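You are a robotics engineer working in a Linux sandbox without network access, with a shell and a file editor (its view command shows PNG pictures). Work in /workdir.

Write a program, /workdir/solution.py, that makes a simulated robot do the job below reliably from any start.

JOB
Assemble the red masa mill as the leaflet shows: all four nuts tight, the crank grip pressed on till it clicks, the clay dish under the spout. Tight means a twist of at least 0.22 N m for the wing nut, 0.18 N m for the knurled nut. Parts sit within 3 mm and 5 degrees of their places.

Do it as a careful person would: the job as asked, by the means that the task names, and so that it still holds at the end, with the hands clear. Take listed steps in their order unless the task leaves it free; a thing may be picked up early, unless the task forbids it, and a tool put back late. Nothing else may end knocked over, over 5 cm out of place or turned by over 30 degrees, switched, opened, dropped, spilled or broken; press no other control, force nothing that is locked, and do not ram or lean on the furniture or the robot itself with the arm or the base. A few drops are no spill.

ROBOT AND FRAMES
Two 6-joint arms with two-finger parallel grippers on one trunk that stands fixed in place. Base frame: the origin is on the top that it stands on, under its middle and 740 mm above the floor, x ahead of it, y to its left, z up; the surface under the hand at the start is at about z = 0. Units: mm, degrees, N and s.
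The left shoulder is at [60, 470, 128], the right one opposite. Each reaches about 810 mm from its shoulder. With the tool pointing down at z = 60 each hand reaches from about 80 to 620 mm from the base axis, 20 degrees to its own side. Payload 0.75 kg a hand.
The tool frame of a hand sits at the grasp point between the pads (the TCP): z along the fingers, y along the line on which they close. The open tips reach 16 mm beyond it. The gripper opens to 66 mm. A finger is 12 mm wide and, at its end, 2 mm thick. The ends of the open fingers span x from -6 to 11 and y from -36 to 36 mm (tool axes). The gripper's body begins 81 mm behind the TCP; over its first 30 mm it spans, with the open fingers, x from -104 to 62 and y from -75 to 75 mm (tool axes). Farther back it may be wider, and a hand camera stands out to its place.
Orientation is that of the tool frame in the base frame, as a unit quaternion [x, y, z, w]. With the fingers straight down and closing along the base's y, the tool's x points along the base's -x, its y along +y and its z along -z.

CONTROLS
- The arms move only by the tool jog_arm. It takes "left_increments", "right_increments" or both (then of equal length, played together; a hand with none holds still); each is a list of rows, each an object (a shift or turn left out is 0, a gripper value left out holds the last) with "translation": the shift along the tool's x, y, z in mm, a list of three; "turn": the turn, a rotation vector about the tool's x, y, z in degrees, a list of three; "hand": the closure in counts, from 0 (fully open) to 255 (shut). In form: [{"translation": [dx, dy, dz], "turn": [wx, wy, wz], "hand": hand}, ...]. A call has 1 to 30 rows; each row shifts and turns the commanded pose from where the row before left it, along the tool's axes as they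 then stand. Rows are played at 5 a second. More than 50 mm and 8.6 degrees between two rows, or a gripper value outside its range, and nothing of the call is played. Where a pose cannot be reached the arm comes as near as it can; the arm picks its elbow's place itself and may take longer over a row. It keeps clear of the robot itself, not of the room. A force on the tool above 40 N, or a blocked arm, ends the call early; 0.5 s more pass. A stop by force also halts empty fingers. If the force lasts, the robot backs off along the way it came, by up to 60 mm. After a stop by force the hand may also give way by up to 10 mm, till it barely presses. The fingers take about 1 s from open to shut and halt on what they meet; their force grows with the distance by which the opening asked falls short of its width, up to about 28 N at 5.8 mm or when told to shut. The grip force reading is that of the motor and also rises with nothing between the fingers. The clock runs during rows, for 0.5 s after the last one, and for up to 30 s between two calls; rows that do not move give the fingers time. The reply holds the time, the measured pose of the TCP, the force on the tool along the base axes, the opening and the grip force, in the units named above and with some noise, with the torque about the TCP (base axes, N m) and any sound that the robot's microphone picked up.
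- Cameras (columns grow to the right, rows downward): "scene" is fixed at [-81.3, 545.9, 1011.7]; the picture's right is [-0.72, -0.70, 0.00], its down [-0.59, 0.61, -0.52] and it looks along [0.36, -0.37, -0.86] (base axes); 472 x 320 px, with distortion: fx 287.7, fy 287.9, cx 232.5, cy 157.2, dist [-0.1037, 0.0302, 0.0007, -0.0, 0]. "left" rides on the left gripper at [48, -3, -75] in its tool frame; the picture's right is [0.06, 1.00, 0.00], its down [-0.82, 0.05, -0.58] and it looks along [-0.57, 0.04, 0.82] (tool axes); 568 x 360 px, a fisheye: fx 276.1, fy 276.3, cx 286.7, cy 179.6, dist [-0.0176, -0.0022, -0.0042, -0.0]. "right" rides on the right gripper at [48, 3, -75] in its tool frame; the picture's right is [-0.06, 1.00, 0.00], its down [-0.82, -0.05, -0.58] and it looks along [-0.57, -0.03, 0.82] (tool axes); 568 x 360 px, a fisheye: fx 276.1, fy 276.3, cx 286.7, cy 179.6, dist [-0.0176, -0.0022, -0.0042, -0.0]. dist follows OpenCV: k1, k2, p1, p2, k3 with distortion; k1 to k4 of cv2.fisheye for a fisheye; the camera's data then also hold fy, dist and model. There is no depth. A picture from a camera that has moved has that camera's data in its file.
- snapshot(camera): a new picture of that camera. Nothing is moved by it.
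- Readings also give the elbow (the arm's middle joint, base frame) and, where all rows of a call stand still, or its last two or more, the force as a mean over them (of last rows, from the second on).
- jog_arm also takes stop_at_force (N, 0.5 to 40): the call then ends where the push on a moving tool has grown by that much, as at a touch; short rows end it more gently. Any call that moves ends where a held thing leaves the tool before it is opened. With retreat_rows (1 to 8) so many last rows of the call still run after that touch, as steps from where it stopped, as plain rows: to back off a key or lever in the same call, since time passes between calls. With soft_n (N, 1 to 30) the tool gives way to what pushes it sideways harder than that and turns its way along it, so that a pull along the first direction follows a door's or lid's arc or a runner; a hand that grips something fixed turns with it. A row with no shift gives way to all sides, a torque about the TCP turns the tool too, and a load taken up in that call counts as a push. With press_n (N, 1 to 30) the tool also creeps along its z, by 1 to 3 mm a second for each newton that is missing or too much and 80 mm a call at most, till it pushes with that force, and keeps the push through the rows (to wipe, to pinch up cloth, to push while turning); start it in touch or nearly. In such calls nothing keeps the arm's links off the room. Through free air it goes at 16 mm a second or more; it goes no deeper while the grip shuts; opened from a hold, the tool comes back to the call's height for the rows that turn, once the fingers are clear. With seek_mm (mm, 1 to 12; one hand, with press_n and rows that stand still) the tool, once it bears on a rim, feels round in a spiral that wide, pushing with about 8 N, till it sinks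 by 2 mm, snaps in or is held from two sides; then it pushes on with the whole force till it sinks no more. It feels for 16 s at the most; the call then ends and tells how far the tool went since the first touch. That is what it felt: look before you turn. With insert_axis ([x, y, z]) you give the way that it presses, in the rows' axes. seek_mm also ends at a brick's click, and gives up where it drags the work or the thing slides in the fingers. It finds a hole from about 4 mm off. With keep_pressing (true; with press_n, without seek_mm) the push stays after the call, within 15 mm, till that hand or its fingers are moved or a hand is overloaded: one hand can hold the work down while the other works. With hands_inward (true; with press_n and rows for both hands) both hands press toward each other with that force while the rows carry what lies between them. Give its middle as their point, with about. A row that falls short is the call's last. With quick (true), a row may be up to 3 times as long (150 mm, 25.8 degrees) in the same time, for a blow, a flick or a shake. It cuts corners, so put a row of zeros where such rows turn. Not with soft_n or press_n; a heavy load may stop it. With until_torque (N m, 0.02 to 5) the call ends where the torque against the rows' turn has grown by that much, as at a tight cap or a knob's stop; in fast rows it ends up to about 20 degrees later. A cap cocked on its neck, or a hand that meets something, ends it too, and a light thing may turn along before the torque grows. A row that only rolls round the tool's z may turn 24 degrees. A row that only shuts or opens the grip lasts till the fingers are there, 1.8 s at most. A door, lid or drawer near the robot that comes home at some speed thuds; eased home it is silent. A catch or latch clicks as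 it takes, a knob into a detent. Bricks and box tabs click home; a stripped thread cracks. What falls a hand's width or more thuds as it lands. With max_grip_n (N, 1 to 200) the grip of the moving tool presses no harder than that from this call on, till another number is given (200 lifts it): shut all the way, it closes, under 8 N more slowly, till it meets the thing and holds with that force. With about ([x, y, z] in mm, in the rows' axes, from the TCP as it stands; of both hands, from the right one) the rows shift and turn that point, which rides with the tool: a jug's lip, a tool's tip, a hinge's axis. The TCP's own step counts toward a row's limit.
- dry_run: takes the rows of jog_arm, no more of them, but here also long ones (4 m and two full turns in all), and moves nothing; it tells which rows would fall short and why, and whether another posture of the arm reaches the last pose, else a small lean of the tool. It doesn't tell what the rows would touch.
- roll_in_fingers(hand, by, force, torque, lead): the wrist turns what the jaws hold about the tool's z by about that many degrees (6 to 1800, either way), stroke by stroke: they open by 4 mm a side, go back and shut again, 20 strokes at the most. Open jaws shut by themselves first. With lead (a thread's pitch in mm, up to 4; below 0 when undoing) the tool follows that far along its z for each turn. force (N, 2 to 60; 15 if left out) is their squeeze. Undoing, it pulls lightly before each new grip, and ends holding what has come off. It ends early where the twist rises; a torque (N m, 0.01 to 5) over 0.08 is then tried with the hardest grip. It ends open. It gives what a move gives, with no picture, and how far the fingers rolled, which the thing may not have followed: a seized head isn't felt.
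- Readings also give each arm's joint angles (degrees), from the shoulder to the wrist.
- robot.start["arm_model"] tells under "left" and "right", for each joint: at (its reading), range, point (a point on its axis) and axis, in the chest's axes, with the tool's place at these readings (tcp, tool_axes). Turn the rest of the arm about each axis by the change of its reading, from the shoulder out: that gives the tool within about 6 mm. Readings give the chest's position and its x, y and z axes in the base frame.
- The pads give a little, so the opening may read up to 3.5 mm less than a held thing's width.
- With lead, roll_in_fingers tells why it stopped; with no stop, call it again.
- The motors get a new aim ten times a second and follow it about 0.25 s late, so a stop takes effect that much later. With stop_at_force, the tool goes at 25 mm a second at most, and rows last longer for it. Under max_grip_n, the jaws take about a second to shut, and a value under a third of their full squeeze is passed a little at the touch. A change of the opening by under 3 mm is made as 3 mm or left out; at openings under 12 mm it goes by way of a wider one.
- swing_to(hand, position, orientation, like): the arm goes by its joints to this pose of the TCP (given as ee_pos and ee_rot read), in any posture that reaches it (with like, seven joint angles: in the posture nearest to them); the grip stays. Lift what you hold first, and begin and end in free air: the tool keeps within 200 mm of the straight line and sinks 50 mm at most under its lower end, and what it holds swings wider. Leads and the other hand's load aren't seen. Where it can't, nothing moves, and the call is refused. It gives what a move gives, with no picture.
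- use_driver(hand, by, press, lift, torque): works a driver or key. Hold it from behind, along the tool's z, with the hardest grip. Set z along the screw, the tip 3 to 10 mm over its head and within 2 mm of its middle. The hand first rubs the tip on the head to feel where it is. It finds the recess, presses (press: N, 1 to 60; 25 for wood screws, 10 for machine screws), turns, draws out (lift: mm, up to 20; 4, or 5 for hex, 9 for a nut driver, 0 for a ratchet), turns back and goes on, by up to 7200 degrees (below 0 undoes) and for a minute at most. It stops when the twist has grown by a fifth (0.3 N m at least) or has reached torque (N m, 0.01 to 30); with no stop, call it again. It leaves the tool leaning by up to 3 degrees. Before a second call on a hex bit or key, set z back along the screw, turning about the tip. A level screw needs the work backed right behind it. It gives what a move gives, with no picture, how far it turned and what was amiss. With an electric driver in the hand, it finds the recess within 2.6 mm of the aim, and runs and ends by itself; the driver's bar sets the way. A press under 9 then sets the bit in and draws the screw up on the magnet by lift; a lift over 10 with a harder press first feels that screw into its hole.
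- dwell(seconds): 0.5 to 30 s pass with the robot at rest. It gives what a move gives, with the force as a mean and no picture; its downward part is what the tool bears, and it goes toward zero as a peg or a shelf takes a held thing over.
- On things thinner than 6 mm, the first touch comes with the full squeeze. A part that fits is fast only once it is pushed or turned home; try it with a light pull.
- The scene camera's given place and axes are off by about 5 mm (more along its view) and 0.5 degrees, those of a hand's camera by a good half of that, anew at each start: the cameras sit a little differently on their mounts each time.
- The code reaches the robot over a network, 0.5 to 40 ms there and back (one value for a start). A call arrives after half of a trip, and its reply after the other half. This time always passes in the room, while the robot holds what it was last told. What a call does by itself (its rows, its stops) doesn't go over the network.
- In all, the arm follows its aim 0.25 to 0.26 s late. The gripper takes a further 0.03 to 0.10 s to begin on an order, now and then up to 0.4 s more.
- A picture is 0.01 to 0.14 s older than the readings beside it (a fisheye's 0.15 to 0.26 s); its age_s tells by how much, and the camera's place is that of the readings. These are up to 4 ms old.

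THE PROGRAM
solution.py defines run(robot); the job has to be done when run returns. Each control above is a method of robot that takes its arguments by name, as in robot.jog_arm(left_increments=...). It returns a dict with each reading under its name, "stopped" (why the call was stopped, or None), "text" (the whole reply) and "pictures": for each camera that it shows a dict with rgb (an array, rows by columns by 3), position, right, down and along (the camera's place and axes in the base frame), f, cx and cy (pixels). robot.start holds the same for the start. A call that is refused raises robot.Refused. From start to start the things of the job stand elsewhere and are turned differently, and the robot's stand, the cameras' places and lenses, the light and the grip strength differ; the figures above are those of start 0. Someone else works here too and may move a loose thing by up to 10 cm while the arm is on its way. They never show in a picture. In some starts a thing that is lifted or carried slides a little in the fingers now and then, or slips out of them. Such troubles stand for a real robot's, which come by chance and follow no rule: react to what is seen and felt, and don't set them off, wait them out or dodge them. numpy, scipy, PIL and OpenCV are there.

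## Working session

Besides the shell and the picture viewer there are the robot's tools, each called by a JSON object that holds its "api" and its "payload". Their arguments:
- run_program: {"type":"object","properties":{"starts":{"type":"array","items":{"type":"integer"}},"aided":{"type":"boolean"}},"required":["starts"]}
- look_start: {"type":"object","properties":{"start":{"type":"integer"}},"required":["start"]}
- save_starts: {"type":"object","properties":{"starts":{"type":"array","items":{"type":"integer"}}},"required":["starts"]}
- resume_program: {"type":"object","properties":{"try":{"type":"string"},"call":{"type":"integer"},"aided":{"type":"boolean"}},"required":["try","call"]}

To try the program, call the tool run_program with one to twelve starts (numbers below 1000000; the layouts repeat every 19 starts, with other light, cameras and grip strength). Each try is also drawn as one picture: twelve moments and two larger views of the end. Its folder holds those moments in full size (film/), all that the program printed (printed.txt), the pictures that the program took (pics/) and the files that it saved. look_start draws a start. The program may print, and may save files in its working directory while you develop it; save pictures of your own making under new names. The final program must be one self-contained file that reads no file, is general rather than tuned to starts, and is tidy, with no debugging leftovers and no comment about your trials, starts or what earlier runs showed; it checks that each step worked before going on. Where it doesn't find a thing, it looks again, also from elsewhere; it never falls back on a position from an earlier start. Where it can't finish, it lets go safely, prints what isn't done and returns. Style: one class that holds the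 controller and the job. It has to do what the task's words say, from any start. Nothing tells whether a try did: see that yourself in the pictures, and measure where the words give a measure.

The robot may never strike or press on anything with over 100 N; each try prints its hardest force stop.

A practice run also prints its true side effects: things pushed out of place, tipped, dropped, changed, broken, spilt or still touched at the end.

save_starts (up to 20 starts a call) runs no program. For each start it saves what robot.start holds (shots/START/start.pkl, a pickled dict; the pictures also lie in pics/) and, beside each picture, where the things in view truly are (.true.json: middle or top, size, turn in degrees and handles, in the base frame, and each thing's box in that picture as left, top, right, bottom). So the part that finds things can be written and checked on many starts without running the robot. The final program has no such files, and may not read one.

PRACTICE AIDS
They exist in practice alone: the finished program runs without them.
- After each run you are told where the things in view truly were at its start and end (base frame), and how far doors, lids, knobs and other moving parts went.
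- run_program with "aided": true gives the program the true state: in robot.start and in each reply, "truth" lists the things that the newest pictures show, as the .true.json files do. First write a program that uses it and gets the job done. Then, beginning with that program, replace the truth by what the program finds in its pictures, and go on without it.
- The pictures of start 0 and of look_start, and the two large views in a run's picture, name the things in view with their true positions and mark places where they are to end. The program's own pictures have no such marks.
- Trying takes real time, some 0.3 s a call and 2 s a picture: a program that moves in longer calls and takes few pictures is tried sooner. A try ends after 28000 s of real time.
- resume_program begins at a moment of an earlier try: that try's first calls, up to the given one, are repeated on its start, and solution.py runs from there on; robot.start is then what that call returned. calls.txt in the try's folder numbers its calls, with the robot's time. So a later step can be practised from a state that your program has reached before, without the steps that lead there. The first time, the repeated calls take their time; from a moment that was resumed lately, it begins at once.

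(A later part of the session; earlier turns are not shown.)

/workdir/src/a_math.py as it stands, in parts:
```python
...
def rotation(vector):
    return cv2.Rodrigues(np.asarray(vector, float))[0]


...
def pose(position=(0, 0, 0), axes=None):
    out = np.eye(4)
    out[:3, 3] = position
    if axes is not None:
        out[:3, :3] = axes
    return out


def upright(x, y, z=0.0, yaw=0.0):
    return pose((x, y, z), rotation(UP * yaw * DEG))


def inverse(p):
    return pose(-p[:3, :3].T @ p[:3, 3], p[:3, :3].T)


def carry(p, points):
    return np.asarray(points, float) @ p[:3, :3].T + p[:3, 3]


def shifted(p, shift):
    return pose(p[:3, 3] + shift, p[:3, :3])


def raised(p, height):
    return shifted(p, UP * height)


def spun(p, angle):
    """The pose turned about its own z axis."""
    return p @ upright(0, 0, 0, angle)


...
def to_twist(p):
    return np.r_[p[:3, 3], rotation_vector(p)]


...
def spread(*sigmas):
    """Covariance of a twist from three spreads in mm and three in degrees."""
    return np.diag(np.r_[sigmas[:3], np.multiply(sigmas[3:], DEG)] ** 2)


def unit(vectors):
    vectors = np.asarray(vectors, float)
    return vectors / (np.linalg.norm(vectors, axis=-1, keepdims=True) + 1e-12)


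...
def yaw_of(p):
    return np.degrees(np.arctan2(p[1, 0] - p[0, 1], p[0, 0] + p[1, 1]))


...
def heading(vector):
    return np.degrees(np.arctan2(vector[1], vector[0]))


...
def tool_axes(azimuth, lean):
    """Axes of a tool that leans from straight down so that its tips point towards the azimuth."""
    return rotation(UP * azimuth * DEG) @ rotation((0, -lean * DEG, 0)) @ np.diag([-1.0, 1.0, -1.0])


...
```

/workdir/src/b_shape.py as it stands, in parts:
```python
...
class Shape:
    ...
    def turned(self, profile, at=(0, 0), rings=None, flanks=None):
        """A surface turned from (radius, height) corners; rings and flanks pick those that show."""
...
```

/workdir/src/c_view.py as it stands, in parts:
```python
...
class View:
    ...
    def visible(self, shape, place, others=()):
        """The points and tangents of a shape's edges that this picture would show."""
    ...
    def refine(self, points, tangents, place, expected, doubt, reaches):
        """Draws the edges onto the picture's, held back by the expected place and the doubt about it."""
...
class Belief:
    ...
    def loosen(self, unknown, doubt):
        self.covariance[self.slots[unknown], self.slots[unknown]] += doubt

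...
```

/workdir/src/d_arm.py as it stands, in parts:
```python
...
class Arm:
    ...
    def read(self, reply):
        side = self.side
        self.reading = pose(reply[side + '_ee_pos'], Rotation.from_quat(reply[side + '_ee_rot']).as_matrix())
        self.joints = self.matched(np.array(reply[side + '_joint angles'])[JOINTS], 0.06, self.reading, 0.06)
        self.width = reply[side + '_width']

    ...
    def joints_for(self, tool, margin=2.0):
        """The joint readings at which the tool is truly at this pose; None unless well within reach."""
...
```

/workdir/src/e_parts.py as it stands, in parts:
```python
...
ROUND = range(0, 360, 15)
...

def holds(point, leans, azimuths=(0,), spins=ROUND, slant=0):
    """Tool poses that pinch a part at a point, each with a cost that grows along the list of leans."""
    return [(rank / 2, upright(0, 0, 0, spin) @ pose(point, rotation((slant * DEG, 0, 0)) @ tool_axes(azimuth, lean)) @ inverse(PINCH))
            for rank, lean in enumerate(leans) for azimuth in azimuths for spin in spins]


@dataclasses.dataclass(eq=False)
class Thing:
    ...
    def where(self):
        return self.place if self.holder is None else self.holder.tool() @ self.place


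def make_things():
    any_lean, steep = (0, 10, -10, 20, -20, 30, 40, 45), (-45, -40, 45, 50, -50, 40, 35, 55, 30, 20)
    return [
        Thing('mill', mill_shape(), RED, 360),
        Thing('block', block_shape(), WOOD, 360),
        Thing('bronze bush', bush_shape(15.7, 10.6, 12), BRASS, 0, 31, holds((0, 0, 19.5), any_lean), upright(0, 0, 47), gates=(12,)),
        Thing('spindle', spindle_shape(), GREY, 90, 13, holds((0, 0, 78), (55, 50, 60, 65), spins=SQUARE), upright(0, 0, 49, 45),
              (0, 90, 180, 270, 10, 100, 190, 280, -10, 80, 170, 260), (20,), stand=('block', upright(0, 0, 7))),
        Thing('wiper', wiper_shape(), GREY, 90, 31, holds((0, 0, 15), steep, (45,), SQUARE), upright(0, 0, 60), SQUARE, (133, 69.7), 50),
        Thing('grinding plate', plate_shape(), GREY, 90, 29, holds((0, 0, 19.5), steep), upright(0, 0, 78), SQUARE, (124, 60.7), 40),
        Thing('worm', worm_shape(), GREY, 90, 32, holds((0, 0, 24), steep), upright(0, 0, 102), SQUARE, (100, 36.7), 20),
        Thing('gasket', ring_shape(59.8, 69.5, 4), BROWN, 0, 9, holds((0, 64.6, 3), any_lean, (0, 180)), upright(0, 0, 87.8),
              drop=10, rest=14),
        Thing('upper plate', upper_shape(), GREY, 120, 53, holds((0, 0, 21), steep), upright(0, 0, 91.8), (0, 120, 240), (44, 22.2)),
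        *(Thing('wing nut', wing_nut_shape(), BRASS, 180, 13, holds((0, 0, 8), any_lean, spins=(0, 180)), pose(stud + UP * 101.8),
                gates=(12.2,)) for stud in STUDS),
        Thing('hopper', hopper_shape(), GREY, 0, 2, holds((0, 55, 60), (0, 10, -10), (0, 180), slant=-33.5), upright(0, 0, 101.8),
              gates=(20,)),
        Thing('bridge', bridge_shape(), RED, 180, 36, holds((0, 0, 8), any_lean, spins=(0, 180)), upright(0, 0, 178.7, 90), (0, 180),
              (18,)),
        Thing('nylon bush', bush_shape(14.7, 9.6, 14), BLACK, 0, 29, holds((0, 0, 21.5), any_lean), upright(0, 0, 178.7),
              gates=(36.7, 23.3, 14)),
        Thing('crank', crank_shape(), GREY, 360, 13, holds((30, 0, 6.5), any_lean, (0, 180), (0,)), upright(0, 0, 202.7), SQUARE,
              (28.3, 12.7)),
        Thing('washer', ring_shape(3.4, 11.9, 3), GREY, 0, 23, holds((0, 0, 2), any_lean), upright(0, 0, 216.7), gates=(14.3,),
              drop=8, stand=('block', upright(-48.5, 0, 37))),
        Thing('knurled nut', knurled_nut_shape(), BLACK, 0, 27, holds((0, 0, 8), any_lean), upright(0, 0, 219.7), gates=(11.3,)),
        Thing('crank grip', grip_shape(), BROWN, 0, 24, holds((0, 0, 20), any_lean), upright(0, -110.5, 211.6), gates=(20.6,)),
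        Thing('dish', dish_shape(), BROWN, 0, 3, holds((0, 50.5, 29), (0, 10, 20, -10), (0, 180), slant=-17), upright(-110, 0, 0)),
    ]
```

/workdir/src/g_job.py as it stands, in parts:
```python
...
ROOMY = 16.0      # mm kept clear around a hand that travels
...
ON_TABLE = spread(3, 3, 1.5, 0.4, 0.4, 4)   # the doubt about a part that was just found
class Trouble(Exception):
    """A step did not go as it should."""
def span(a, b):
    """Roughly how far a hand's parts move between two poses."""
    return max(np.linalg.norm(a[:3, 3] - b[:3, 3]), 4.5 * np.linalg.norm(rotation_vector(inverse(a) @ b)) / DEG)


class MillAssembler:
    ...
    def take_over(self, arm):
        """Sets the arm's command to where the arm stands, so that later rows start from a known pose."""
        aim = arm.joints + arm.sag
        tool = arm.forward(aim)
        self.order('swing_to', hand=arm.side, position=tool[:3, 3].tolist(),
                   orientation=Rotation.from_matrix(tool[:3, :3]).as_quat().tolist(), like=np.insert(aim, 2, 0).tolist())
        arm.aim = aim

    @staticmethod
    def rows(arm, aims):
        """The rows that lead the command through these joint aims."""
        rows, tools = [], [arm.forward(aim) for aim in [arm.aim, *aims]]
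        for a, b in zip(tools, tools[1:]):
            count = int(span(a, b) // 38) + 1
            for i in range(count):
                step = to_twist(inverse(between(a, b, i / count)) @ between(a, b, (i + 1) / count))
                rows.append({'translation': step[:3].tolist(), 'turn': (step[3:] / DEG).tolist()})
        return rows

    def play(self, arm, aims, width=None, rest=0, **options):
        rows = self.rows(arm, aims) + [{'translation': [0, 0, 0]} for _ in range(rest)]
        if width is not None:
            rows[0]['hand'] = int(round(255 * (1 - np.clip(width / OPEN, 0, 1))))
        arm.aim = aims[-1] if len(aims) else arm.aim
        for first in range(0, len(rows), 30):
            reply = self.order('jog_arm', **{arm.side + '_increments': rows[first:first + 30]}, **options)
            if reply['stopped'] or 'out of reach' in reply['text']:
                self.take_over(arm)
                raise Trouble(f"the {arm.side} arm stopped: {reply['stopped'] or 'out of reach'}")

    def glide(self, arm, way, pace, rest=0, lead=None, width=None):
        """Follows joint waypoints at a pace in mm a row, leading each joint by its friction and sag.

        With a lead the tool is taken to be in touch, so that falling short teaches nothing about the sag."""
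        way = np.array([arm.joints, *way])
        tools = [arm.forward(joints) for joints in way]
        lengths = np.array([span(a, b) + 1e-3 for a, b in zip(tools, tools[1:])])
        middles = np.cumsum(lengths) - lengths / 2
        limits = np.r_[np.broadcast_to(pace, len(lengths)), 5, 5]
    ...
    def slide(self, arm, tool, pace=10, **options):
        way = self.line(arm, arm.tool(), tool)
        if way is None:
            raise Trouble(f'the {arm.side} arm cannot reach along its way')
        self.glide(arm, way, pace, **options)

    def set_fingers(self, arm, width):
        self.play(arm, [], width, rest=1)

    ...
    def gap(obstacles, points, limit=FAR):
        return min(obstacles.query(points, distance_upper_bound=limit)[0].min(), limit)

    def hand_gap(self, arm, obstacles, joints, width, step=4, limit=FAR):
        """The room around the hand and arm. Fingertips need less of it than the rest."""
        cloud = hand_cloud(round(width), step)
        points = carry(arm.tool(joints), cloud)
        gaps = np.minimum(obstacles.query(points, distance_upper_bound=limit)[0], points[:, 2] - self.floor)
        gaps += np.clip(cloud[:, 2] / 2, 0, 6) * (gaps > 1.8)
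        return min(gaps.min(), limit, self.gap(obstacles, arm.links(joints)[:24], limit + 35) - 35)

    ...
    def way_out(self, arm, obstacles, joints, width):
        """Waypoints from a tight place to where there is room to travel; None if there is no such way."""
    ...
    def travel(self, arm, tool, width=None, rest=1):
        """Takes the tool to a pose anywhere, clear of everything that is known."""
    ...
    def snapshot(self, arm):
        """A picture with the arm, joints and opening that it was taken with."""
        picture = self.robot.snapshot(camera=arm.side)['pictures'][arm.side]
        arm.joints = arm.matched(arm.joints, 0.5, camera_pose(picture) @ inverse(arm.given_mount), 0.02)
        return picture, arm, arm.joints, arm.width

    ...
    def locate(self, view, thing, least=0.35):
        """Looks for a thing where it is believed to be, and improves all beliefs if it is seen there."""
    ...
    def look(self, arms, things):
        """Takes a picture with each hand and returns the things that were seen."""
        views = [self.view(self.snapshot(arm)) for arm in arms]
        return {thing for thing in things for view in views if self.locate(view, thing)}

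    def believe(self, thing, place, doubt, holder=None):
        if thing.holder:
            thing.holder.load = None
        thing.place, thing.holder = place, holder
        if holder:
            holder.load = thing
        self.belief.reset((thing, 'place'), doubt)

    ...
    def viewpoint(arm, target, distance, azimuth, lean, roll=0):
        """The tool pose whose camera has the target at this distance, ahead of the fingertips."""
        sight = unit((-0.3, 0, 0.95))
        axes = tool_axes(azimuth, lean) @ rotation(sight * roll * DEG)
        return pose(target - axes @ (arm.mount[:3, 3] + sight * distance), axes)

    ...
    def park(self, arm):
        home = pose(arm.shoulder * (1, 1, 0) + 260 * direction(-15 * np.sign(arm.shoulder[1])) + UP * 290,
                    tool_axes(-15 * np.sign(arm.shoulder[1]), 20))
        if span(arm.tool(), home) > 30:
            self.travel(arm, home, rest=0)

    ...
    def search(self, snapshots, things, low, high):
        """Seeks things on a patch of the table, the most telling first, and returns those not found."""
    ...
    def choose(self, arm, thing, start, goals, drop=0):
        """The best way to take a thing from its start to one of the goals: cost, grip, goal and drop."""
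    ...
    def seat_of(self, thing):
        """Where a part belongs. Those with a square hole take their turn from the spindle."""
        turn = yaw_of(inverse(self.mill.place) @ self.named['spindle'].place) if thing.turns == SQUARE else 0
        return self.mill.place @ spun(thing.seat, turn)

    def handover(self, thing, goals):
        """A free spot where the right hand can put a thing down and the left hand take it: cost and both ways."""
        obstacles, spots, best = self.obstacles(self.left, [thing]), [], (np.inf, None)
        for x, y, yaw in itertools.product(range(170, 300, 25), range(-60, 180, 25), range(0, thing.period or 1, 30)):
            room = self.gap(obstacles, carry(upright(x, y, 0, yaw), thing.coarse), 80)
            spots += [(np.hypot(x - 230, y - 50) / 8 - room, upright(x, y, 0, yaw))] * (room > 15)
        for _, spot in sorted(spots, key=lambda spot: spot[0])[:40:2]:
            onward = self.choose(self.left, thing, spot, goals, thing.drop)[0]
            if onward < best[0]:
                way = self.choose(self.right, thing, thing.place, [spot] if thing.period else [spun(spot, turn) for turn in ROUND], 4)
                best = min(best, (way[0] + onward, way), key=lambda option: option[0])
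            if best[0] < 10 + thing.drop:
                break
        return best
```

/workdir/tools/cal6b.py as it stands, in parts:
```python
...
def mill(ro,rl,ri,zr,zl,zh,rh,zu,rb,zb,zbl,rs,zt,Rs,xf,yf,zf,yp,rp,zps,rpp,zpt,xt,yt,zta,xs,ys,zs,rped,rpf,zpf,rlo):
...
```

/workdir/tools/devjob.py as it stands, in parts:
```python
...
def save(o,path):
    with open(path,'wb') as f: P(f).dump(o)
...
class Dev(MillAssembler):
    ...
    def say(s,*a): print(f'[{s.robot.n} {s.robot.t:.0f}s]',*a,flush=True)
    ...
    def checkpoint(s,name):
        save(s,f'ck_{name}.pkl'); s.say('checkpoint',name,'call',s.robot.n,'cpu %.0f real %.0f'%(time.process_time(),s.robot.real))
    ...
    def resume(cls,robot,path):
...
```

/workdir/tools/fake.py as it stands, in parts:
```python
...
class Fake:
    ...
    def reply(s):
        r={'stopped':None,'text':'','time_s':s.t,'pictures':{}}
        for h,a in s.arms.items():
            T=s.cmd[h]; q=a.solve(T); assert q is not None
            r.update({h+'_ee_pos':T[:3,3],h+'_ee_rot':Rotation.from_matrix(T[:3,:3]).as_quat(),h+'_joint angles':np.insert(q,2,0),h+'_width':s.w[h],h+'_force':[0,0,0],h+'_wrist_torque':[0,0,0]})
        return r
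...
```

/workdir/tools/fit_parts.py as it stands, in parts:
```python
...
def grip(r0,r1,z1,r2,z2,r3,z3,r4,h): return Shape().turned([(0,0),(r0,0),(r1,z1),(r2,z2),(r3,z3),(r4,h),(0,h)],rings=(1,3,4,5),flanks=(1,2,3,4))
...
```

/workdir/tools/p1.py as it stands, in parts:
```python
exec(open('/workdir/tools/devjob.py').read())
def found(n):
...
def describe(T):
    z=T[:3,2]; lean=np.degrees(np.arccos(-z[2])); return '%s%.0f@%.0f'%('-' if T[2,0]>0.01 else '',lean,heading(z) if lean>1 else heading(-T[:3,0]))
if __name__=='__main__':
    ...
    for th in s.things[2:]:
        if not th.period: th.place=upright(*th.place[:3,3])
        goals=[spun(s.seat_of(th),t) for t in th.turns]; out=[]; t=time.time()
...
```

```bash
cd /workdir && python - <<'E'
p='/workdir/src/g_job.py'; s=open(p).read()
s=s.replace("""            spots += [(np.hypot(x - 230, y - 50) / 8 - room, upright(x, y, 0, yaw))] * (room > 15)
""","""            if room > 15:
                spots.append((np.hypot(x - 230, y - 50) / 8 - room, upright(x, y, 0, yaw)))
""")
open(p,'w').write(s)
E
(timeout 570 python -u tools/p1.py 0 1 2 3 4 5 6 7 8 9 > v/o1.txt 2>&1 & timeout 570 python -u tools/p1.py 10 11 12 13 14 15 16 17 18 > v/o2.txt 2>&1; wait); cat > tools/p1sum.py <<'E'
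import re,collections
R=collections.defaultdict(list)
for f in ('/workdir/v/o1.txt','/workdir/v/o2.txt'):
    for l in open(f):
        if l.startswith('start'): n=l.split()[1]
        elif l.startswith('  ') and '[' in l[17:20]:
            c=[(float(x),k) for k,x in re.findall(r'\b(l|r|stage) ([\d.]+|inf) ',l)]
            if 'wing' in l or 'knurled' in l: c=[x for x in c if x[1]!='r']
            b=min(c) if c else (999,'-'); R[l[2:16].strip()].append('%s%.0f'%(b[1][0],min(b[0],999)))
            if b[0]>14: print(n,l.rstrip())
        else: print(l.rstrip())
for k,v in R.items(): print('%-14s'%k,' '.join(v))
E
python tools/p1sum.py
```

```text
0   bridge         [ 523. -190.] l none(pick inf land 0.7) | r none(pick 2.2 land -1.0) | stage inf 4s
0   crank          [ 418. -106.] l none(pick inf land 1.5) | r none(pick 2.3 land -1.0) | stage inf 2s
1   wing nut       [151. -39.] l none(pick inf land inf) | r none(pick inf land -1.0) | stage inf 7s
1   bridge         [ 598. -151.] l none(pick inf land 0.7) | r none(pick inf land -1.0) | stage inf 2s
1   crank          [478. -57.] l none(pick inf land 1.5) | r none(pick 2.6 land -1.0) | stage inf 1s
1   knurled nut    [283.  21.] l none(pick inf land 0.7) | r none(pick inf land -1.0) | stage inf 20s
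2   wing nut       [ 218. -181.] l none(pick inf land 1.8) | r none(pick 1.9 land -1.0) | stage inf 7s
2   crank          [430. -77.] l none(pick inf land 1.5) | r none(pick inf land -1.0) | stage inf 1s
2   knurled nut    [322.  -1.] l none(pick inf land 0.7) | r none(pick inf land -1.0) | stage inf 21s
3   wing nut       [ 88. -21.] l none(pick inf land 1.7) | r none(pick inf land -1.0) | stage inf 8s
3   bridge         [ 574. -212.] l none(pick inf land 0.7) | r none(pick 2.0 land -1.0) | stage inf 3s
3   crank          [484.  51.] l none(pick inf land 1.4) | r none(pick inf land -1.0) | stage inf 2s
4   wiper          [245. 173.] l 25.9 [20@-58 -> 20@0] drop 28 0s
4   wing nut       [ 226. -109.] l none(pick inf land 22.3) | r none(pick 1.7 land -1.0) | stage inf 10s
4   crank          [495. -33.] l none(pick inf land 2.0) | r none(pick inf land -1.0) | stage inf 1s
5   wing nut       [ 207. -180.] l none(pick inf land inf) | r none(pick 1.6 land -1.0) | stage inf 6s
5   wing nut       [ 348. -111.] l none(pick inf land 1.8) | r none(pick inf land -1.0) | stage inf 7s
5   bridge         [ 558. -207.] l none(pick inf land 0.9) | r none(pick 1.4 land -1.0) | stage inf 2s
5   crank          [450. -74.] l none(pick inf land 4.9) | r none(pick 2.1 land -1.0) | stage inf 1s
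6   wing nut       [304.  27.] l none(pick inf land 1.8) | r none(pick inf land -1.0) | stage inf 7s
6   wing nut       [138. -83.] l none(pick inf land 1.7) | r none(pick inf land -1.0) | stage inf 6s
7   wing nut       [ 339. -144.] l none(pick inf land 28.0) | r none(pick 1.6 land -1.0) | stage inf 6s
7   wing nut       [164.  15.] l none(pick inf land 1.6) | r none(pick inf land -1.0) | stage inf 8s
7   bridge         [ 590. -227.] l none(pick inf land 0.8) | r none(pick 2.8 land -1.0) | stage inf 4s
7   crank          [496. -75.] l none(pick inf land 4.6) | r none(pick inf land -1.0) | stage inf 1s
7   knurled nut    [298.  29.] l none(pick inf land 0.7) | r none(pick inf land -1.0) | stage inf 15s
8   crank          [486. -57.] l none(pick inf land 4.5) | r none(pick inf land -1.0) | stage inf 2s
9   wing nut       [132.  35.] l none(pick inf land 1.8) | r none(pick inf land -1.0) | stage inf 8s
9   crank          [494. -98.] l none(pick inf land 4.4) | r none(pick inf land -1.0) | stage inf 2s
10   wing nut       [237.  48.] l none(pick 2.4 land inf) | r none(pick 2.5 land -1.0) | stage inf 4s
10   wing nut       [204. -18.] l none(pick inf land 1.7) | r none(pick 2.3 land -1.0) | stage inf 6s
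10   bridge         [540. -83.] l none(pick inf land 0.8) | r none(pick inf land -1.0) | stage inf 2s
10   crank          [435. -93.] l none(pick inf land 4.6) | r none(pick 3.6 land -1.0) | stage inf 1s
11   wing nut       [ 239. -191.] l none(pick inf land inf) | r none(pick 1.9 land -1.0) | stage inf 5s
11   bridge         [ 574. -130.] l none(pick inf land 0.8) | r none(pick inf land -1.0) | stage inf 2s
11   knurled nut    [316.  24.] l none(pick inf land 0.7) | r none(pick inf land -1.0) | stage inf 19s
12   wiper          [284. 163.] l 14.7 [45@-65 -> 45@0] drop 16 0s
12   wing nut       [161.  51.] l none(pick inf land inf) | r none(pick inf land -1.0) | stage inf 4s
12   wing nut       [ 274. -120.] l none(pick inf land 1.8) | r none(pick 2.4 land -1.0) | stage inf 6s
12   bridge         [ 619. -122.] l none(pick inf land 0.7) | r none(pick inf land -1.0) | stage inf 1s
12   crank          [470. -77.] l none(pick inf land 2.2) | r none(pick inf land -1.0) | stage inf 1s
13   wing nut       [155.  80.] l none(pick inf land 19.2) | r none(pick inf land -1.0) | stage inf 5s
13   bridge         [573. -82.] l none(pick inf land 0.7) | r none(pick inf land -1.0) | stage inf 2s
14   wing nut       [ 214. -173.] l none(pick inf land 26.8) | r none(pick 1.5 land -1.0) | stage inf 7s
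14   crank          [ 425. -103.] l none(pick inf land 3.9) | r none(pick 2.5 land -1.0) | stage inf 1s
15   wing nut       [165. -57.] l none(pick inf land inf) | r none(pick inf land -1.0) | stage inf 5s
15   wing nut       [202.  11.] l none(pick inf land 1.8) | r none(pick inf land -1.0) | stage inf 5s
15   bridge         [ 499. -255.] l none(pick inf land 0.8) | r none(pick 1.2 land -1.0) | stage inf 4s
15   crank          [ 434. -121.] l none(pick inf land 4.8) | r none(pick 1.7 land -1.0) | stage inf 1s
16   wing nut       [123.  42.] l none(pick inf land inf) | r none(pick inf land -1.0) | stage inf 5s
16   wing nut       [192. -42.] l none(pick inf land 1.8) | r none(pick 1.8 land -1.0) | stage inf 5s
16   wing nut       [150. -85.] l none(pick inf land 1.7) | r 4.8 [10@-163 -> 10@16] drop 0 | stage inf 6s
16   crank          [405. -87.] l none(pick inf land 1.0) | r none(pick inf land -1.0) | stage inf 1s
17   wiper          [256. 133.] l 14.3 [55@-96 -> 55@0] drop 16 1s
17   wing nut       [ 117. -112.] l none(pick inf land 1.8) | r none(pick inf land -1.0) | stage inf 8s
17   crank          [417. -85.] l none(pick inf land 3.0) | r none(pick 3.1 land -1.0) | stage inf 2s
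18   crank          [474.  27.] l none(pick inf land 3.1) | r none(pick inf land -1.0) | stage inf 2s
bronze bush    s5 l4 l2 l2 l4 l4 l4 l2 l2 l2 l1 l2 l1 l1 l1 l1 l1 l1 l4
spindle        r5 r5 r4 r5 r5 r5 r5 r5 l5 r5 r4 r5 r5 r5 r4 r4 r4 r4 r4
wiper          l10 l6 l13 l5 l26 l13 l12 l8 l4 l14 l9 l5 l15 l10 l6 l7 l8 l14 l6
grinding plate l1 l1 l1 l1 l1 l2 l1 l1 l1 l1 l1 l1 l1 l1 l1 l1 l1 l1 l1
worm           l4 l3 l4 l3 l3 l3 l2 l2 l5 l3 l3 l3 l2 l3 l3 l3 l3 l3 l1
gasket         l6 l6 l6 l6 l6 l6 l6 l6 l6 l6 l6 l6 l6 l6 l6 l6 l6 l6 l6
upper plate    l2 l1 l2 l1 l1 l2 l2 l1 l1 l1 l1 l1 l1 l1 l1 l2 l1 l1 l1
wing nut       l3 s6 l6 s999 l4 s6 s10 s999 s6 l3 s8 s999 s999 l6 s10 s999 s999 l9 l4 s999 s999 s999 s8 s999 l9 l3 s6 s6 s999 l3 s999 s5 s999 s999 l3 l2 s999 s999 s10 s999 l4 l5 s999 l4 l6 s999 l3 s999 s999 s999 s999 s10 s999 s7 l5 l2 s7
hopper         l0 l0 l0 l0 l0 l0 l0 l0 l0 l0 l0 l0 l0 l0 l0 l0 l0 l0 l0
bridge         s999 s999 s7 s999 s9 s999 s7 s999 s12 s8 s999 s999 s999 s999 s10 s999 s9 s8 s6
nylon bush     l4 l5 l5 l6 l4 l4 l2 l4 l5 l3 l5 l2 l5 l5 s2 l2 l6 l4 l5
crank          s999 s999 s999 s999 s999 s999 s7 s999 s999 s999 s999 s7 s999 s7 s999 s999 s999 s999 s999
washer         r8 r8 r8 r8 r8 r8 r8 r9 r7 r8 r8 r8 r7 r8 r8 r7 r7 r7 r8
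knurled nut    l3 s999 s999 l4 l4 l2 l5 s999 l6 l5 l4 s999 l4 l7 l5 l3 l3 l3 l3
crank grip     l3 l4 l3 l5 l4 r4 l3 r3 l4 r2 l3 l3 r4 l3 l3 r4 l4 l3 r2
dish           r0 r1 r0 r0 r0 r0 r0 r0 r0 r0 r0 r0 r0 r0 r0 r0 r0 r0 r0
```

```bash
cd /workdir && python - <<'E'
p='/workdir/src/e_parts.py'; s=open(p).read()
a=s.index("def holds("); b=s.index("@dataclasses")
s=s[:a]+'''def holds(point, leans, azimuths=(0,), spins=ROUND, slant=0, cost=0):
    """Tool poses whose fingertips reach down to a point, each with a cost that grows along the list of leans."""
    grips = []
    for (rank, lean), azimuth, spin in itertools.product(enumerate(leans), azimuths, spins):
        pinch = pose(point + UP * (4 * np.cos(lean * DEG) + 5 * abs(np.sin(lean * DEG))), tool_axes(azimuth, lean))
        tipped = pose(point, rotation((slant * DEG, 0, 0))) @ pose(np.negative(point))
        grips.append((cost + rank / 2, upright(0, 0, 0, spin) @ tipped @ pinch @ inverse(PINCH)))
    return grips


'''+s[b:]
for a,b in [("(0, 0, 19.5), any_lean","(0, 0, 15), any_lean"),("(0, 0, 78)","(0, 0, 72)"),("(0, 0, 15), steep","(0, 0, 9), steep"),("(0, 0, 19.5), steep","(0, 0, 13), steep"),("(0, 0, 24), steep","(0, 0, 17), steep"),
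 ("(0, 64.6, 3)","(0, 64.6, -1)"),("(0, 0, 21), steep","(0, 0, 14), steep"),("(0, 0, 8), any_lean, spins=(0, 180)), pose(stud","(0, 0, 4), any_lean, spins=(0, 180)), pose(stud"),
 ("(0, 55, 60)","(0, 52.8, 56.7)"),("holds((0, 0, 8), any_lean, spins=(0, 180)), upright","holds((0, 0, 4), any_lean, spins=(0, 180))\n              + holds((0, 0, 4), any_lean, spins=(-30, 30, 150, 210), cost=2), upright"),
 ("(0, 0, 21.5)","(0, 0, 17)"),("holds((30, 0, 6.5), any_lean, (0, 180), (0,))","[grip for x in (26, 50, 80) for grip in holds((x, 0, 2.5), any_lean, (0, 180), (0,), cost=x / 13 - 2)]"),
 ("(0, 0, 2), any_lean","(0, 0, -2), any_lean"),("holds((0, 0, 8), any_lean), upright(0, 0, 219.7)","holds((0, 0, 4), any_lean), upright(0, 0, 219.7)"),("(0, 0, 20), any_lean","(0, 0, 16), any_lean"),("(0, 50.5, 29)","(0, 49.3, 25)")]:
    assert a in s,a; s=s.replace(a,b)
open(p,'w').write(s)
p='/workdir/src/g_job.py'; s=open(p).read()
a=s.index("    def handover(")
s=s[:a]+'''    @staticmethod
    def lying(thing):
        """Where a thing lies, taken as level on its support; a round one as not turned."""
        return upright(*thing.place[:2, 3], thing.stand[1][2, 3] if thing.stand else thing.rest, yaw_of(thing.place) * bool(thing.period))

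    def handover(self, thing, goals):
        """A free spot where the right hand can put a thing down and the left hand take it: cost and the way there."""
        obstacles, spots, best = self.obstacles(self.left, [thing]), [], (np.inf, None)
        for x, y, yaw in itertools.product(range(200, 330, 20), range(-160, 100, 20), range(0, thing.period or 1, 30)):
            spot = upright(x, y, 0, yaw)
            room = self.gap(obstacles, carry(spot, thing.coarse), 50)
            if room > 12:
                takes = [cost + 3 * (arm.joints_for(spot @ grip, 4) is None) * 99 for arm in self.arms for cost, grip in thing.grips]
                spots.append((np.reshape(takes, (2, -1)).min(1).sum() - room / 10 + np.hypot(x - 250, y) / 100, spot))
        for _, spot in sorted(spots, key=lambda spot: spot[0])[:60:3]:
            onward = self.choose(self.left, thing, spot, goals, thing.drop)[0]
            if onward < best[0]:
                way = self.choose(self.right, thing, self.lying(thing), [spun(spot, turn) for turn in ((0,) if thing.period else ROUND)], 4)
                best = min(best, (way[0] + onward, way), key=lambda option: option[0])
            if best[0] < 10 + thing.drop:
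                break
        return best
'''
s=s.replace("""                takes = [cost + 3 * (arm.joints_for(spot @ grip, 4) is None) * 99 for arm in self.arms for cost, grip in thing.grips]
                spots.append((np.reshape(takes, (2, -1)).min(1).sum() - room / 10 + np.hypot(x - 250, y) / 100, spot))
""","""                costs = [next((cost for cost, grip in thing.grips if arm.joints_for(spot @ grip, 5) is not None), np.inf) for arm in self.arms]
                spots.append((sum(costs) - room / 10 + np.hypot(x - 250, y) / 100, spot))
""")
open(p,'w').write(s)
p='/workdir/tools/p1.py'; s=open(p).read()
s=s.replace("if not th.period: th.place=upright(*th.place[:3,3])","th.place=s.lying(th)")
open(p,'w').write(s)
E
(timeout 570 python -u tools/p1.py 0 1 2 3 4 5 6 7 8 9 > v/o1.txt 2>&1 & timeout 570 python -u tools/p1.py 10 11 12 13 14 15 16 17 18 > v/o2.txt 2>&1; wait); python tools/p1sum.py
```

```text
4   wiper          [245. 173.] l 26.0 [20@-58 -> 20@0] drop 28 0s
6   wing nut       [304.  27.] l none(pick inf land 1.3) | r none(pick inf land -1.0) | stage inf 12s
12   wiper          [284. 163.] l 14.7 [45@-65 -> 45@0] drop 16 0s
17   wiper          [256. 133.] l 14.1 [55@-96 -> 55@0] drop 16 1s
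18   crank          [474.  27.] l none(pick inf land 3.2) | r none(pick inf land -1.0) | stage inf 5s
bronze bush    s5 l4 l2 l2 l4 l3 l3 l2 l2 l2 l2 l2 l2 l2 l2 l2 l1 l2 l4
spindle        r5 r5 r4 r5 r5 r4 r5 r5 l5 r5 r4 r5 r5 r5 r4 r4 r4 r4 r4
wiper          l10 l6 l13 l5 l26 l13 l12 l8 l4 l14 l9 l5 l15 l10 l6 l7 l8 l14 l6
grinding plate l2 l2 l2 l1 l2 l2 l2 l2 l2 l1 l1 l2 l1 l1 l1 l1 l2 l2 l2
worm           l4 l3 l4 l3 l3 l3 l2 l2 l5 l3 l3 l3 l2 l3 l3 l3 l3 l3 l1
gasket         l5 l5 l5 l5 l5 l5 l5 l5 l5 l5 l5 l5 l5 l5 l5 l5 l5 l5 l5
upper plate    l1 l1 l2 l1 l1 l2 l1 l1 l1 l1 l1 l1 l1 l1 l1 l2 l1 l1 l1
wing nut       l2 s3 l4 l5 l3 s4 l4 s4 l4 l3 l5 s10 s4 l4 s6 s7 l4 l6 l2 s999 s6 s4 l6 s5 l8 l2 l3 s5 l4 l2 l2 l9 l3 s4 l2 l2 l3 s4 l5 l3 l3 l4 s4 l3 l4 l4 l2 l2 l5 l4 l5 s5 l6 l6 l4 l2 s4
hopper         l0 l0 l0 l0 l0 l0 l0 l0 l0 l0 l0 l0 l0 l0 l0 l0 l0 l0 l0
bridge         s4 r7 s4 s4 s6 s4 s4 s6 s6 s4 s7 r6 r7 r7 s3 s5 s5 s5 s5
nylon bush     l4 l4 l4 l6 l4 l4 l2 l3 l4 l3 l4 l2 l4 l4 s2 l2 l6 l4 l5
crank          r6 r6 s5 r6 r6 r6 r6 r6 r6 r6 r6 r6 s6 r6 r6 r6 r6 r6 s999
washer         r8 r7 r8 r7 r8 r7 r7 r8 r7 r7 r7 r7 r7 r7 r7 r7 r7 r7 l9
knurled nut    l3 l3 l4 l3 l2 l2 l2 l4 l4 l5 l4 l5 l3 l6 l4 l3 l3 l3 l3
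crank grip     l3 l4 l3 l5 l3 r4 l3 r3 l4 r2 l3 l3 r4 l3 l3 r4 l3 l3 r2
dish           r0 r1 r0 r0 r0 r0 r0 r0 r0 r0 r0 r0 r0 r0 r0 r0 r0 r0 r0
```

```bash
cd /workdir && python - <<'E'
p='/workdir/src/g_job.py'; s=open(p).read()
s+='''
    # Taking ------------------------------------------------------------------------------------

    def settle(self, arm, tool, point, within=0.5, tries=4):
        """Moves to a pose and corrects, until this point of the tool is within a distance of its place."""
        for _ in range(tries):
            self.slide(arm, tool, 6, rest=1)
            if np.linalg.norm(carry(arm.tool(), point) - carry(tool, point)) < within:
                break

    def orient(self, view, thing):
        """Turns the belief about a thing to where its straight edges match the picture best."""
        place, scores = inverse(view.eye()) @ thing.where(), {}
        for turn in np.arange(-thing.period / 2, thing.period / 2, 3):
            points, tangents = view.visible(thing.shape, spun(place, turn))
            if len(points) >= 12:
                scores[turn] = view.refine(points, tangents, spun(place, turn), spun(place, turn), spread(*[0.3] * 6), (3, 2.5)).support
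        thing.place = spun(thing.place, max(scores, key=scores.get, default=0))

    def sight(self, arm, thing):
        """A close look at a thing on the table; True if it is about where it was believed to be."""
        view = self.view(self.snapshot(arm))
        self.believe(thing, thing.place if thing.period else upright(*thing.place[:3, 3]), ON_TABLE)
        if not self.locate(view, thing):
            return False
        if thing.name in ('grinding plate', 'worm'):
            self.orient(view, thing)
            self.believe(thing, thing.place, ON_TABLE)
            self.locate(view, thing)
        return True

    def hover(self, arm, tool, width):
        """A pose on the way in to a tool pose, from which the camera sees what the fingers will meet."""
        obstacles = self.obstacles(arm)
        out = self.way_out(arm, obstacles, arm.joints_for(tool, 0), width)
        if not out:
            raise Trouble(f'the {arm.side} hand finds no way in')
        last = arm.tool(out[-1])
        farther = shifted(tool, 42 * unit(last[:3, 3] - tool[:3, 3]))
        joints = arm.joints_for(farther)
        return farther if len(out) < 7 and joints is not None and self.hand_gap(arm, obstacles, joints, width) > ROOMY else last

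    def grasp(self, arm, thing, grip):
        """From the hover over a thing: goes in, shuts the fingers, lifts it a little and looks how it is held."""
        tool = upright(*thing.place[:3, 3], yaw_of(thing.place) * bool(thing.period)) @ grip
        self.settle(arm, shifted(tool, 14 * unit(arm.tool()[:3, 3] - tool[:3, 3])), PINCH[:3, 3], 1.0, 2)
        self.settle(arm, tool, PINCH[:3, 3], 1.0, 3)
        self.set_fingers(arm, 0)
        if not -5 < arm.width - thing.width < 4 or arm.width < 0.5:
            raise Trouble(f'the fingers did not close on the {thing.name}')
        off = inverse(arm.tool()) @ tool
        self.believe(thing, pose(off[:3, 3] * (1, 0, 1), off[:3, :3]) @ inverse(grip), spread(1.5, 1.5, 1.5, 2, 2, 3), arm)
        self.slide(arm, raised(arm.tool(), 24), 6, rest=2)
        if not self.look([arm], [thing]):
            raise Trouble(f'the {thing.name} does not show in the hand')

    def watch(self, arm):
        """Sends a free hand to where its camera sees the mill from the side."""
        self.travel(arm, self.lookout(arm), OPEN)

    def lookout(self, arm):
        if arm is self.right:
            return self.viewpoint(arm, carry(self.mill.place, (0, 0, 150)), 290, 55, 45)
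        return self.viewpoint(arm, carry(self.mill.place, (0, 0, 110)), 270, -40, 30)
'''
open(p,'w').write(s)
E
cat > tools/exp.py <<'E'
exec(open('/workdir/tools/devjob.py').read())
import glob,re
def start_no(): return int(re.search(r'start(\d+)',os.getcwd()).group(1))
def describe(T):
    z=T[:3,2]; lean=np.degrees(np.arccos(-z[2])); return '%s%.0f@%.0f'%('-' if T[2,0]>0.01 else '',lean,heading(z) if lean>1 else heading(-T[:3,0]))
def guard(f):
    def run(robot):
        box={}
        try: f(robot,box)
        except Exception:
            traceback.print_exc(file=sys.stdout,limit=-3)
            if 's' in box: save(box['s'],'fail.pkl')
        if 's' in box: pickle.dump(box['s'].moves,open('moves.pkl','wb'))
    return run
def tw(p): t=to_twist(p); return np.r_[t[:3],t[3:]/DEG].round(1)
def take(s,arm,th,goals,drop=0):
    for _ in range(3):
        start=s.lying(th); c,grip,goal,d=s.choose(arm,th,start,goals,drop)
        s.say(th.name,arm.side,'cost %.1f'%c,describe(start@grip),'->',describe(goal@grip),'drop',d)
        s.travel(arm,s.hover(arm,start@grip,th.width+12),th.width+12,rest=2)
        if not s.sight(arm,th): raise Trouble('not seen')
        s.say(' seen',tw(inverse(start)@th.place))
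        if span(start,s.lying(th))<35: break
    s.grasp(arm,th,grip); s.say(' held w %.1f'%arm.width,tw(grip@th.place))
    return goal,d
E
cat > solution.py <<'E'
exec(open('/workdir/tools/exp.py').read(),globals())
@guard
def run(robot,box):
    s=box['s']=Dev.resume(robot,f'/workdir/v/found{start_no()}.pkl'); s.floor=0; s.keep=True
    L,R=s.arms; th=s.named['bronze bush']
    s.park(R)
    goal,d=take(s,L,th,[spun(s.seat_of(th),t) for t in th.turns])
    s.travel(L,raised(goal,60)@inverse(th.place))
    s.watch(R)
    s.belief.loosen((th,'place'),spread(1,1,1,2,2,2))
    s.look(s.arms,[s.mill,th]); s.say('off',tw(inverse(raised(goal,60))@th.where()))
    for k in range(3):
        for i in range(4):
            s.slide(L,raised(goal,16)@inverse(th.place),6,rest=1); s.say(' settle',tw(inverse(raised(goal,16))@th.where()))
            if np.linalg.norm(tw(inverse(raised(goal,16))@th.where())[:2])<0.3: break
        s.look(s.arms,[s.mill,th]); s.say('look',tw(inverse(raised(goal,16))@th.where()))
    s.checkpoint('bush')
    for i in range(3):
        s.slide(L,raised(goal,0)@inverse(th.place),3,rest=2,lead=np.zeros(6)); s.say(' down',tw(inverse(goal)@th.where()),s.reply['left_force'])
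    s.look(s.arms,[s.mill,th]); s.say('look',tw(inverse(goal)@th.where()))
E
sed -i 's/if k!=.place.: setattr(a,k,v)/if k!="place": setattr(a,k,v)/' tools/p1.py; grep -n "def resume" -A9 tools/devjob.py
```

```text
65:    def resume(cls,robot,path):
66-        s=load(path,Counted(robot)); s.__class__=cls; s.reply=robot.start; s.moves=[]
67-        for a in s.arms: a.read(robot.start)
68-        new=make_things()
69-        for a,b in zip(s.things,new):
70-            for k,v in vars(b).items():
71-                if k not in ('place','holder','seated')+(('stand','rest') if 'gates' in vars(a) and k in ('stand','rest') and a.place is not None else ()): setattr(a,k,v)
72-        return s
```

{"api": "resume_program", "payload": {"try": "010_start4", "call": 45, "aided": true}}

```text
start 4: the program ran to its end; ended at 140 s after 39 calls; force stops 0; side effects: mill lower bush is still touched; picture: runs/012_start4/film.png
truly, at the start (base frame, mm): bronze bush middle [342.0, -54.0, 11.0], turned -79.0 degrees; mill spindle middle [166.0, -300.0, 98.0], turned -64.0 degrees; masa wiper middle [247.0, 170.0, 9.0], turned -13.0 degrees; grinding plate middle [284.0, 328.0, 12.0], turned -93.0 degrees; corn hopper middle [456.0, 579.0, 35.0], turned -81.0 degrees; feed worm middle [304.0, -121.0, 17.0], turned -96.0 degrees; ring gasket middle [243.0, 505.0, 16.0], turned -89.0 degrees; upper plate middle [452.0, 352.0, 15.0], turned -90.0 degrees; bearing bridge middle [616.0, -201.0, 7.0], turned -98.0 degrees; nylon bush middle [363.0, -104.0, 12.0], turned -92.0 degrees; mill crank middle [490.0, -90.0, 15.0], turned -96.0 degrees; crank washer middle [144.0, -256.0, 39.0], turned -64.0 degrees; clay dish middle [340.0, -288.0, 19.0],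 turned -94.0 degrees; wing nut middle [187.0, -24.0, 10.0], turned -51.0 degrees; wing nut middle [130.0, -29.0, 10.0], turned -34.0 degrees; wing nut middle [226.0, -111.0, 10.0], turned -18.0 degrees
truly, at the end (base frame, mm): bronze bush middle [395.0, 90.0, 63.0], turned 99.0 degrees; mill spindle middle [166.0, -300.0, 98.0], turned -64.0 degrees; masa wiper middle [247.0, 170.0, 9.0], turned -13.0 degrees; grinding plate middle [284.0, 328.0, 12.0], turned -93.0 degrees; corn hopper middle [456.0, 579.0, 35.0], turned -81.0 degrees; feed worm middle [304.0, -121.0, 17.0], turned -96.0 degrees; ring gasket middle [243.0, 505.0, 16.0], turned -89.0 degrees; upper plate middle [452.0, 352.0, 15.0], turned -90.0 degrees; bearing bridge middle [616.0, -201.0, 7.0], turned -98.0 degrees; nylon bush middle [363.0, -104.0, 12.0], turned -92.0 degrees; mill crank middle [490.0, -90.0, 15.0], turned -96.0 degrees; crank washer middle [144.0, -256.0, 39.0], turned -64.0 degrees; clay dish middle [340.0, -288.0, 19.0], turned -94.0 degrees; wing nut middle [187.0, -24.0, 10.0], turned -51.0 degrees; wing nut middle [130.0, -29.0, 10.0], turned -34.0 degrees; wing nut middle [226.0, -111.0, 10.0], turned -18.0 degrees
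[1 92s] bronze bush left cost 4.1 -20@15 -> -20@-165 drop 0.0
[3 100s]  seen [ 0.3  0.5 -0.4 -0.   0.   0. ]
[11 108s]  held w 30.8 [-0.5 -0.5  5.  -1.7  0.2 -0.5]
[16 121s] off [-1.8  0.1  1.2  2.5 -0.6  1.7]
[17 124s]  settle [-0.8  1.6  7.1  0.4  0.8 -0.5]
[18 125s]  settle [-1.4  0.5  1.8  0.4  0.1  0.2]
[19 126s]  settle [ 0.  -0.5 -0.8 -0.1 -0.   0.1]
[20 127s]  settle [ 0.5  0.1  0.6 -0.4  0.4 -0.3]
[22 127s] look [ 0.6  0.3  0.7 -0.2  0.3 -0.2]
[23 128s]  settle [-1.9 -0.3  2.5  0.4  0.   0.2]
[24 129s]  settle [-0.3 -0.9 -1.8 -0.4  0.3 -0.2]
[25 130s]  settle [ 1.   0.3  1.3 -0.  -0.3  0.2]
[26 131s]  settle [-0.9 -1.6  1.  -0.4  0.1  0.1]
[28 131s] look [-0.5 -1.5  1.1 -0.4  0.1  0.1]
[29 132s]  settle [-0.7  0.1  0.2  0.   0.   0.2]
[30 133s]  settle [ 1.4  1.6  0.1  0.2 -0.2 -0.2]
[31 134s]  settle [-1.  -1.2 -1.9 -0.2  0.2 -0.1]
[32 135s]  settle [ 1.4  0.8  2.   0.3 -0.6  0.3]
[34 135s] look [ 1.7  1.   2.1  0.3 -0.6  0.3]
[34 135s] checkpoint bush call 34 cpu 4 real 66
[35 137s]  down [ 0.4 -0.   4.7  0.5  0.  -0.6] [0.8, -0.3, 14.0]
[36 139s]  down [ 0.5 -0.   4.7  0.4  0.1 -0.6] [-0.8, 1.7, 11.5]
[37 140s]  down [ 0.4  0.1  4.7  0.5  0.1 -0.5] [0.9, 1.2, 13.2]
[39 140s] look [ 0.7  0.2  4.4  0.6  0.2 -0.5]
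```

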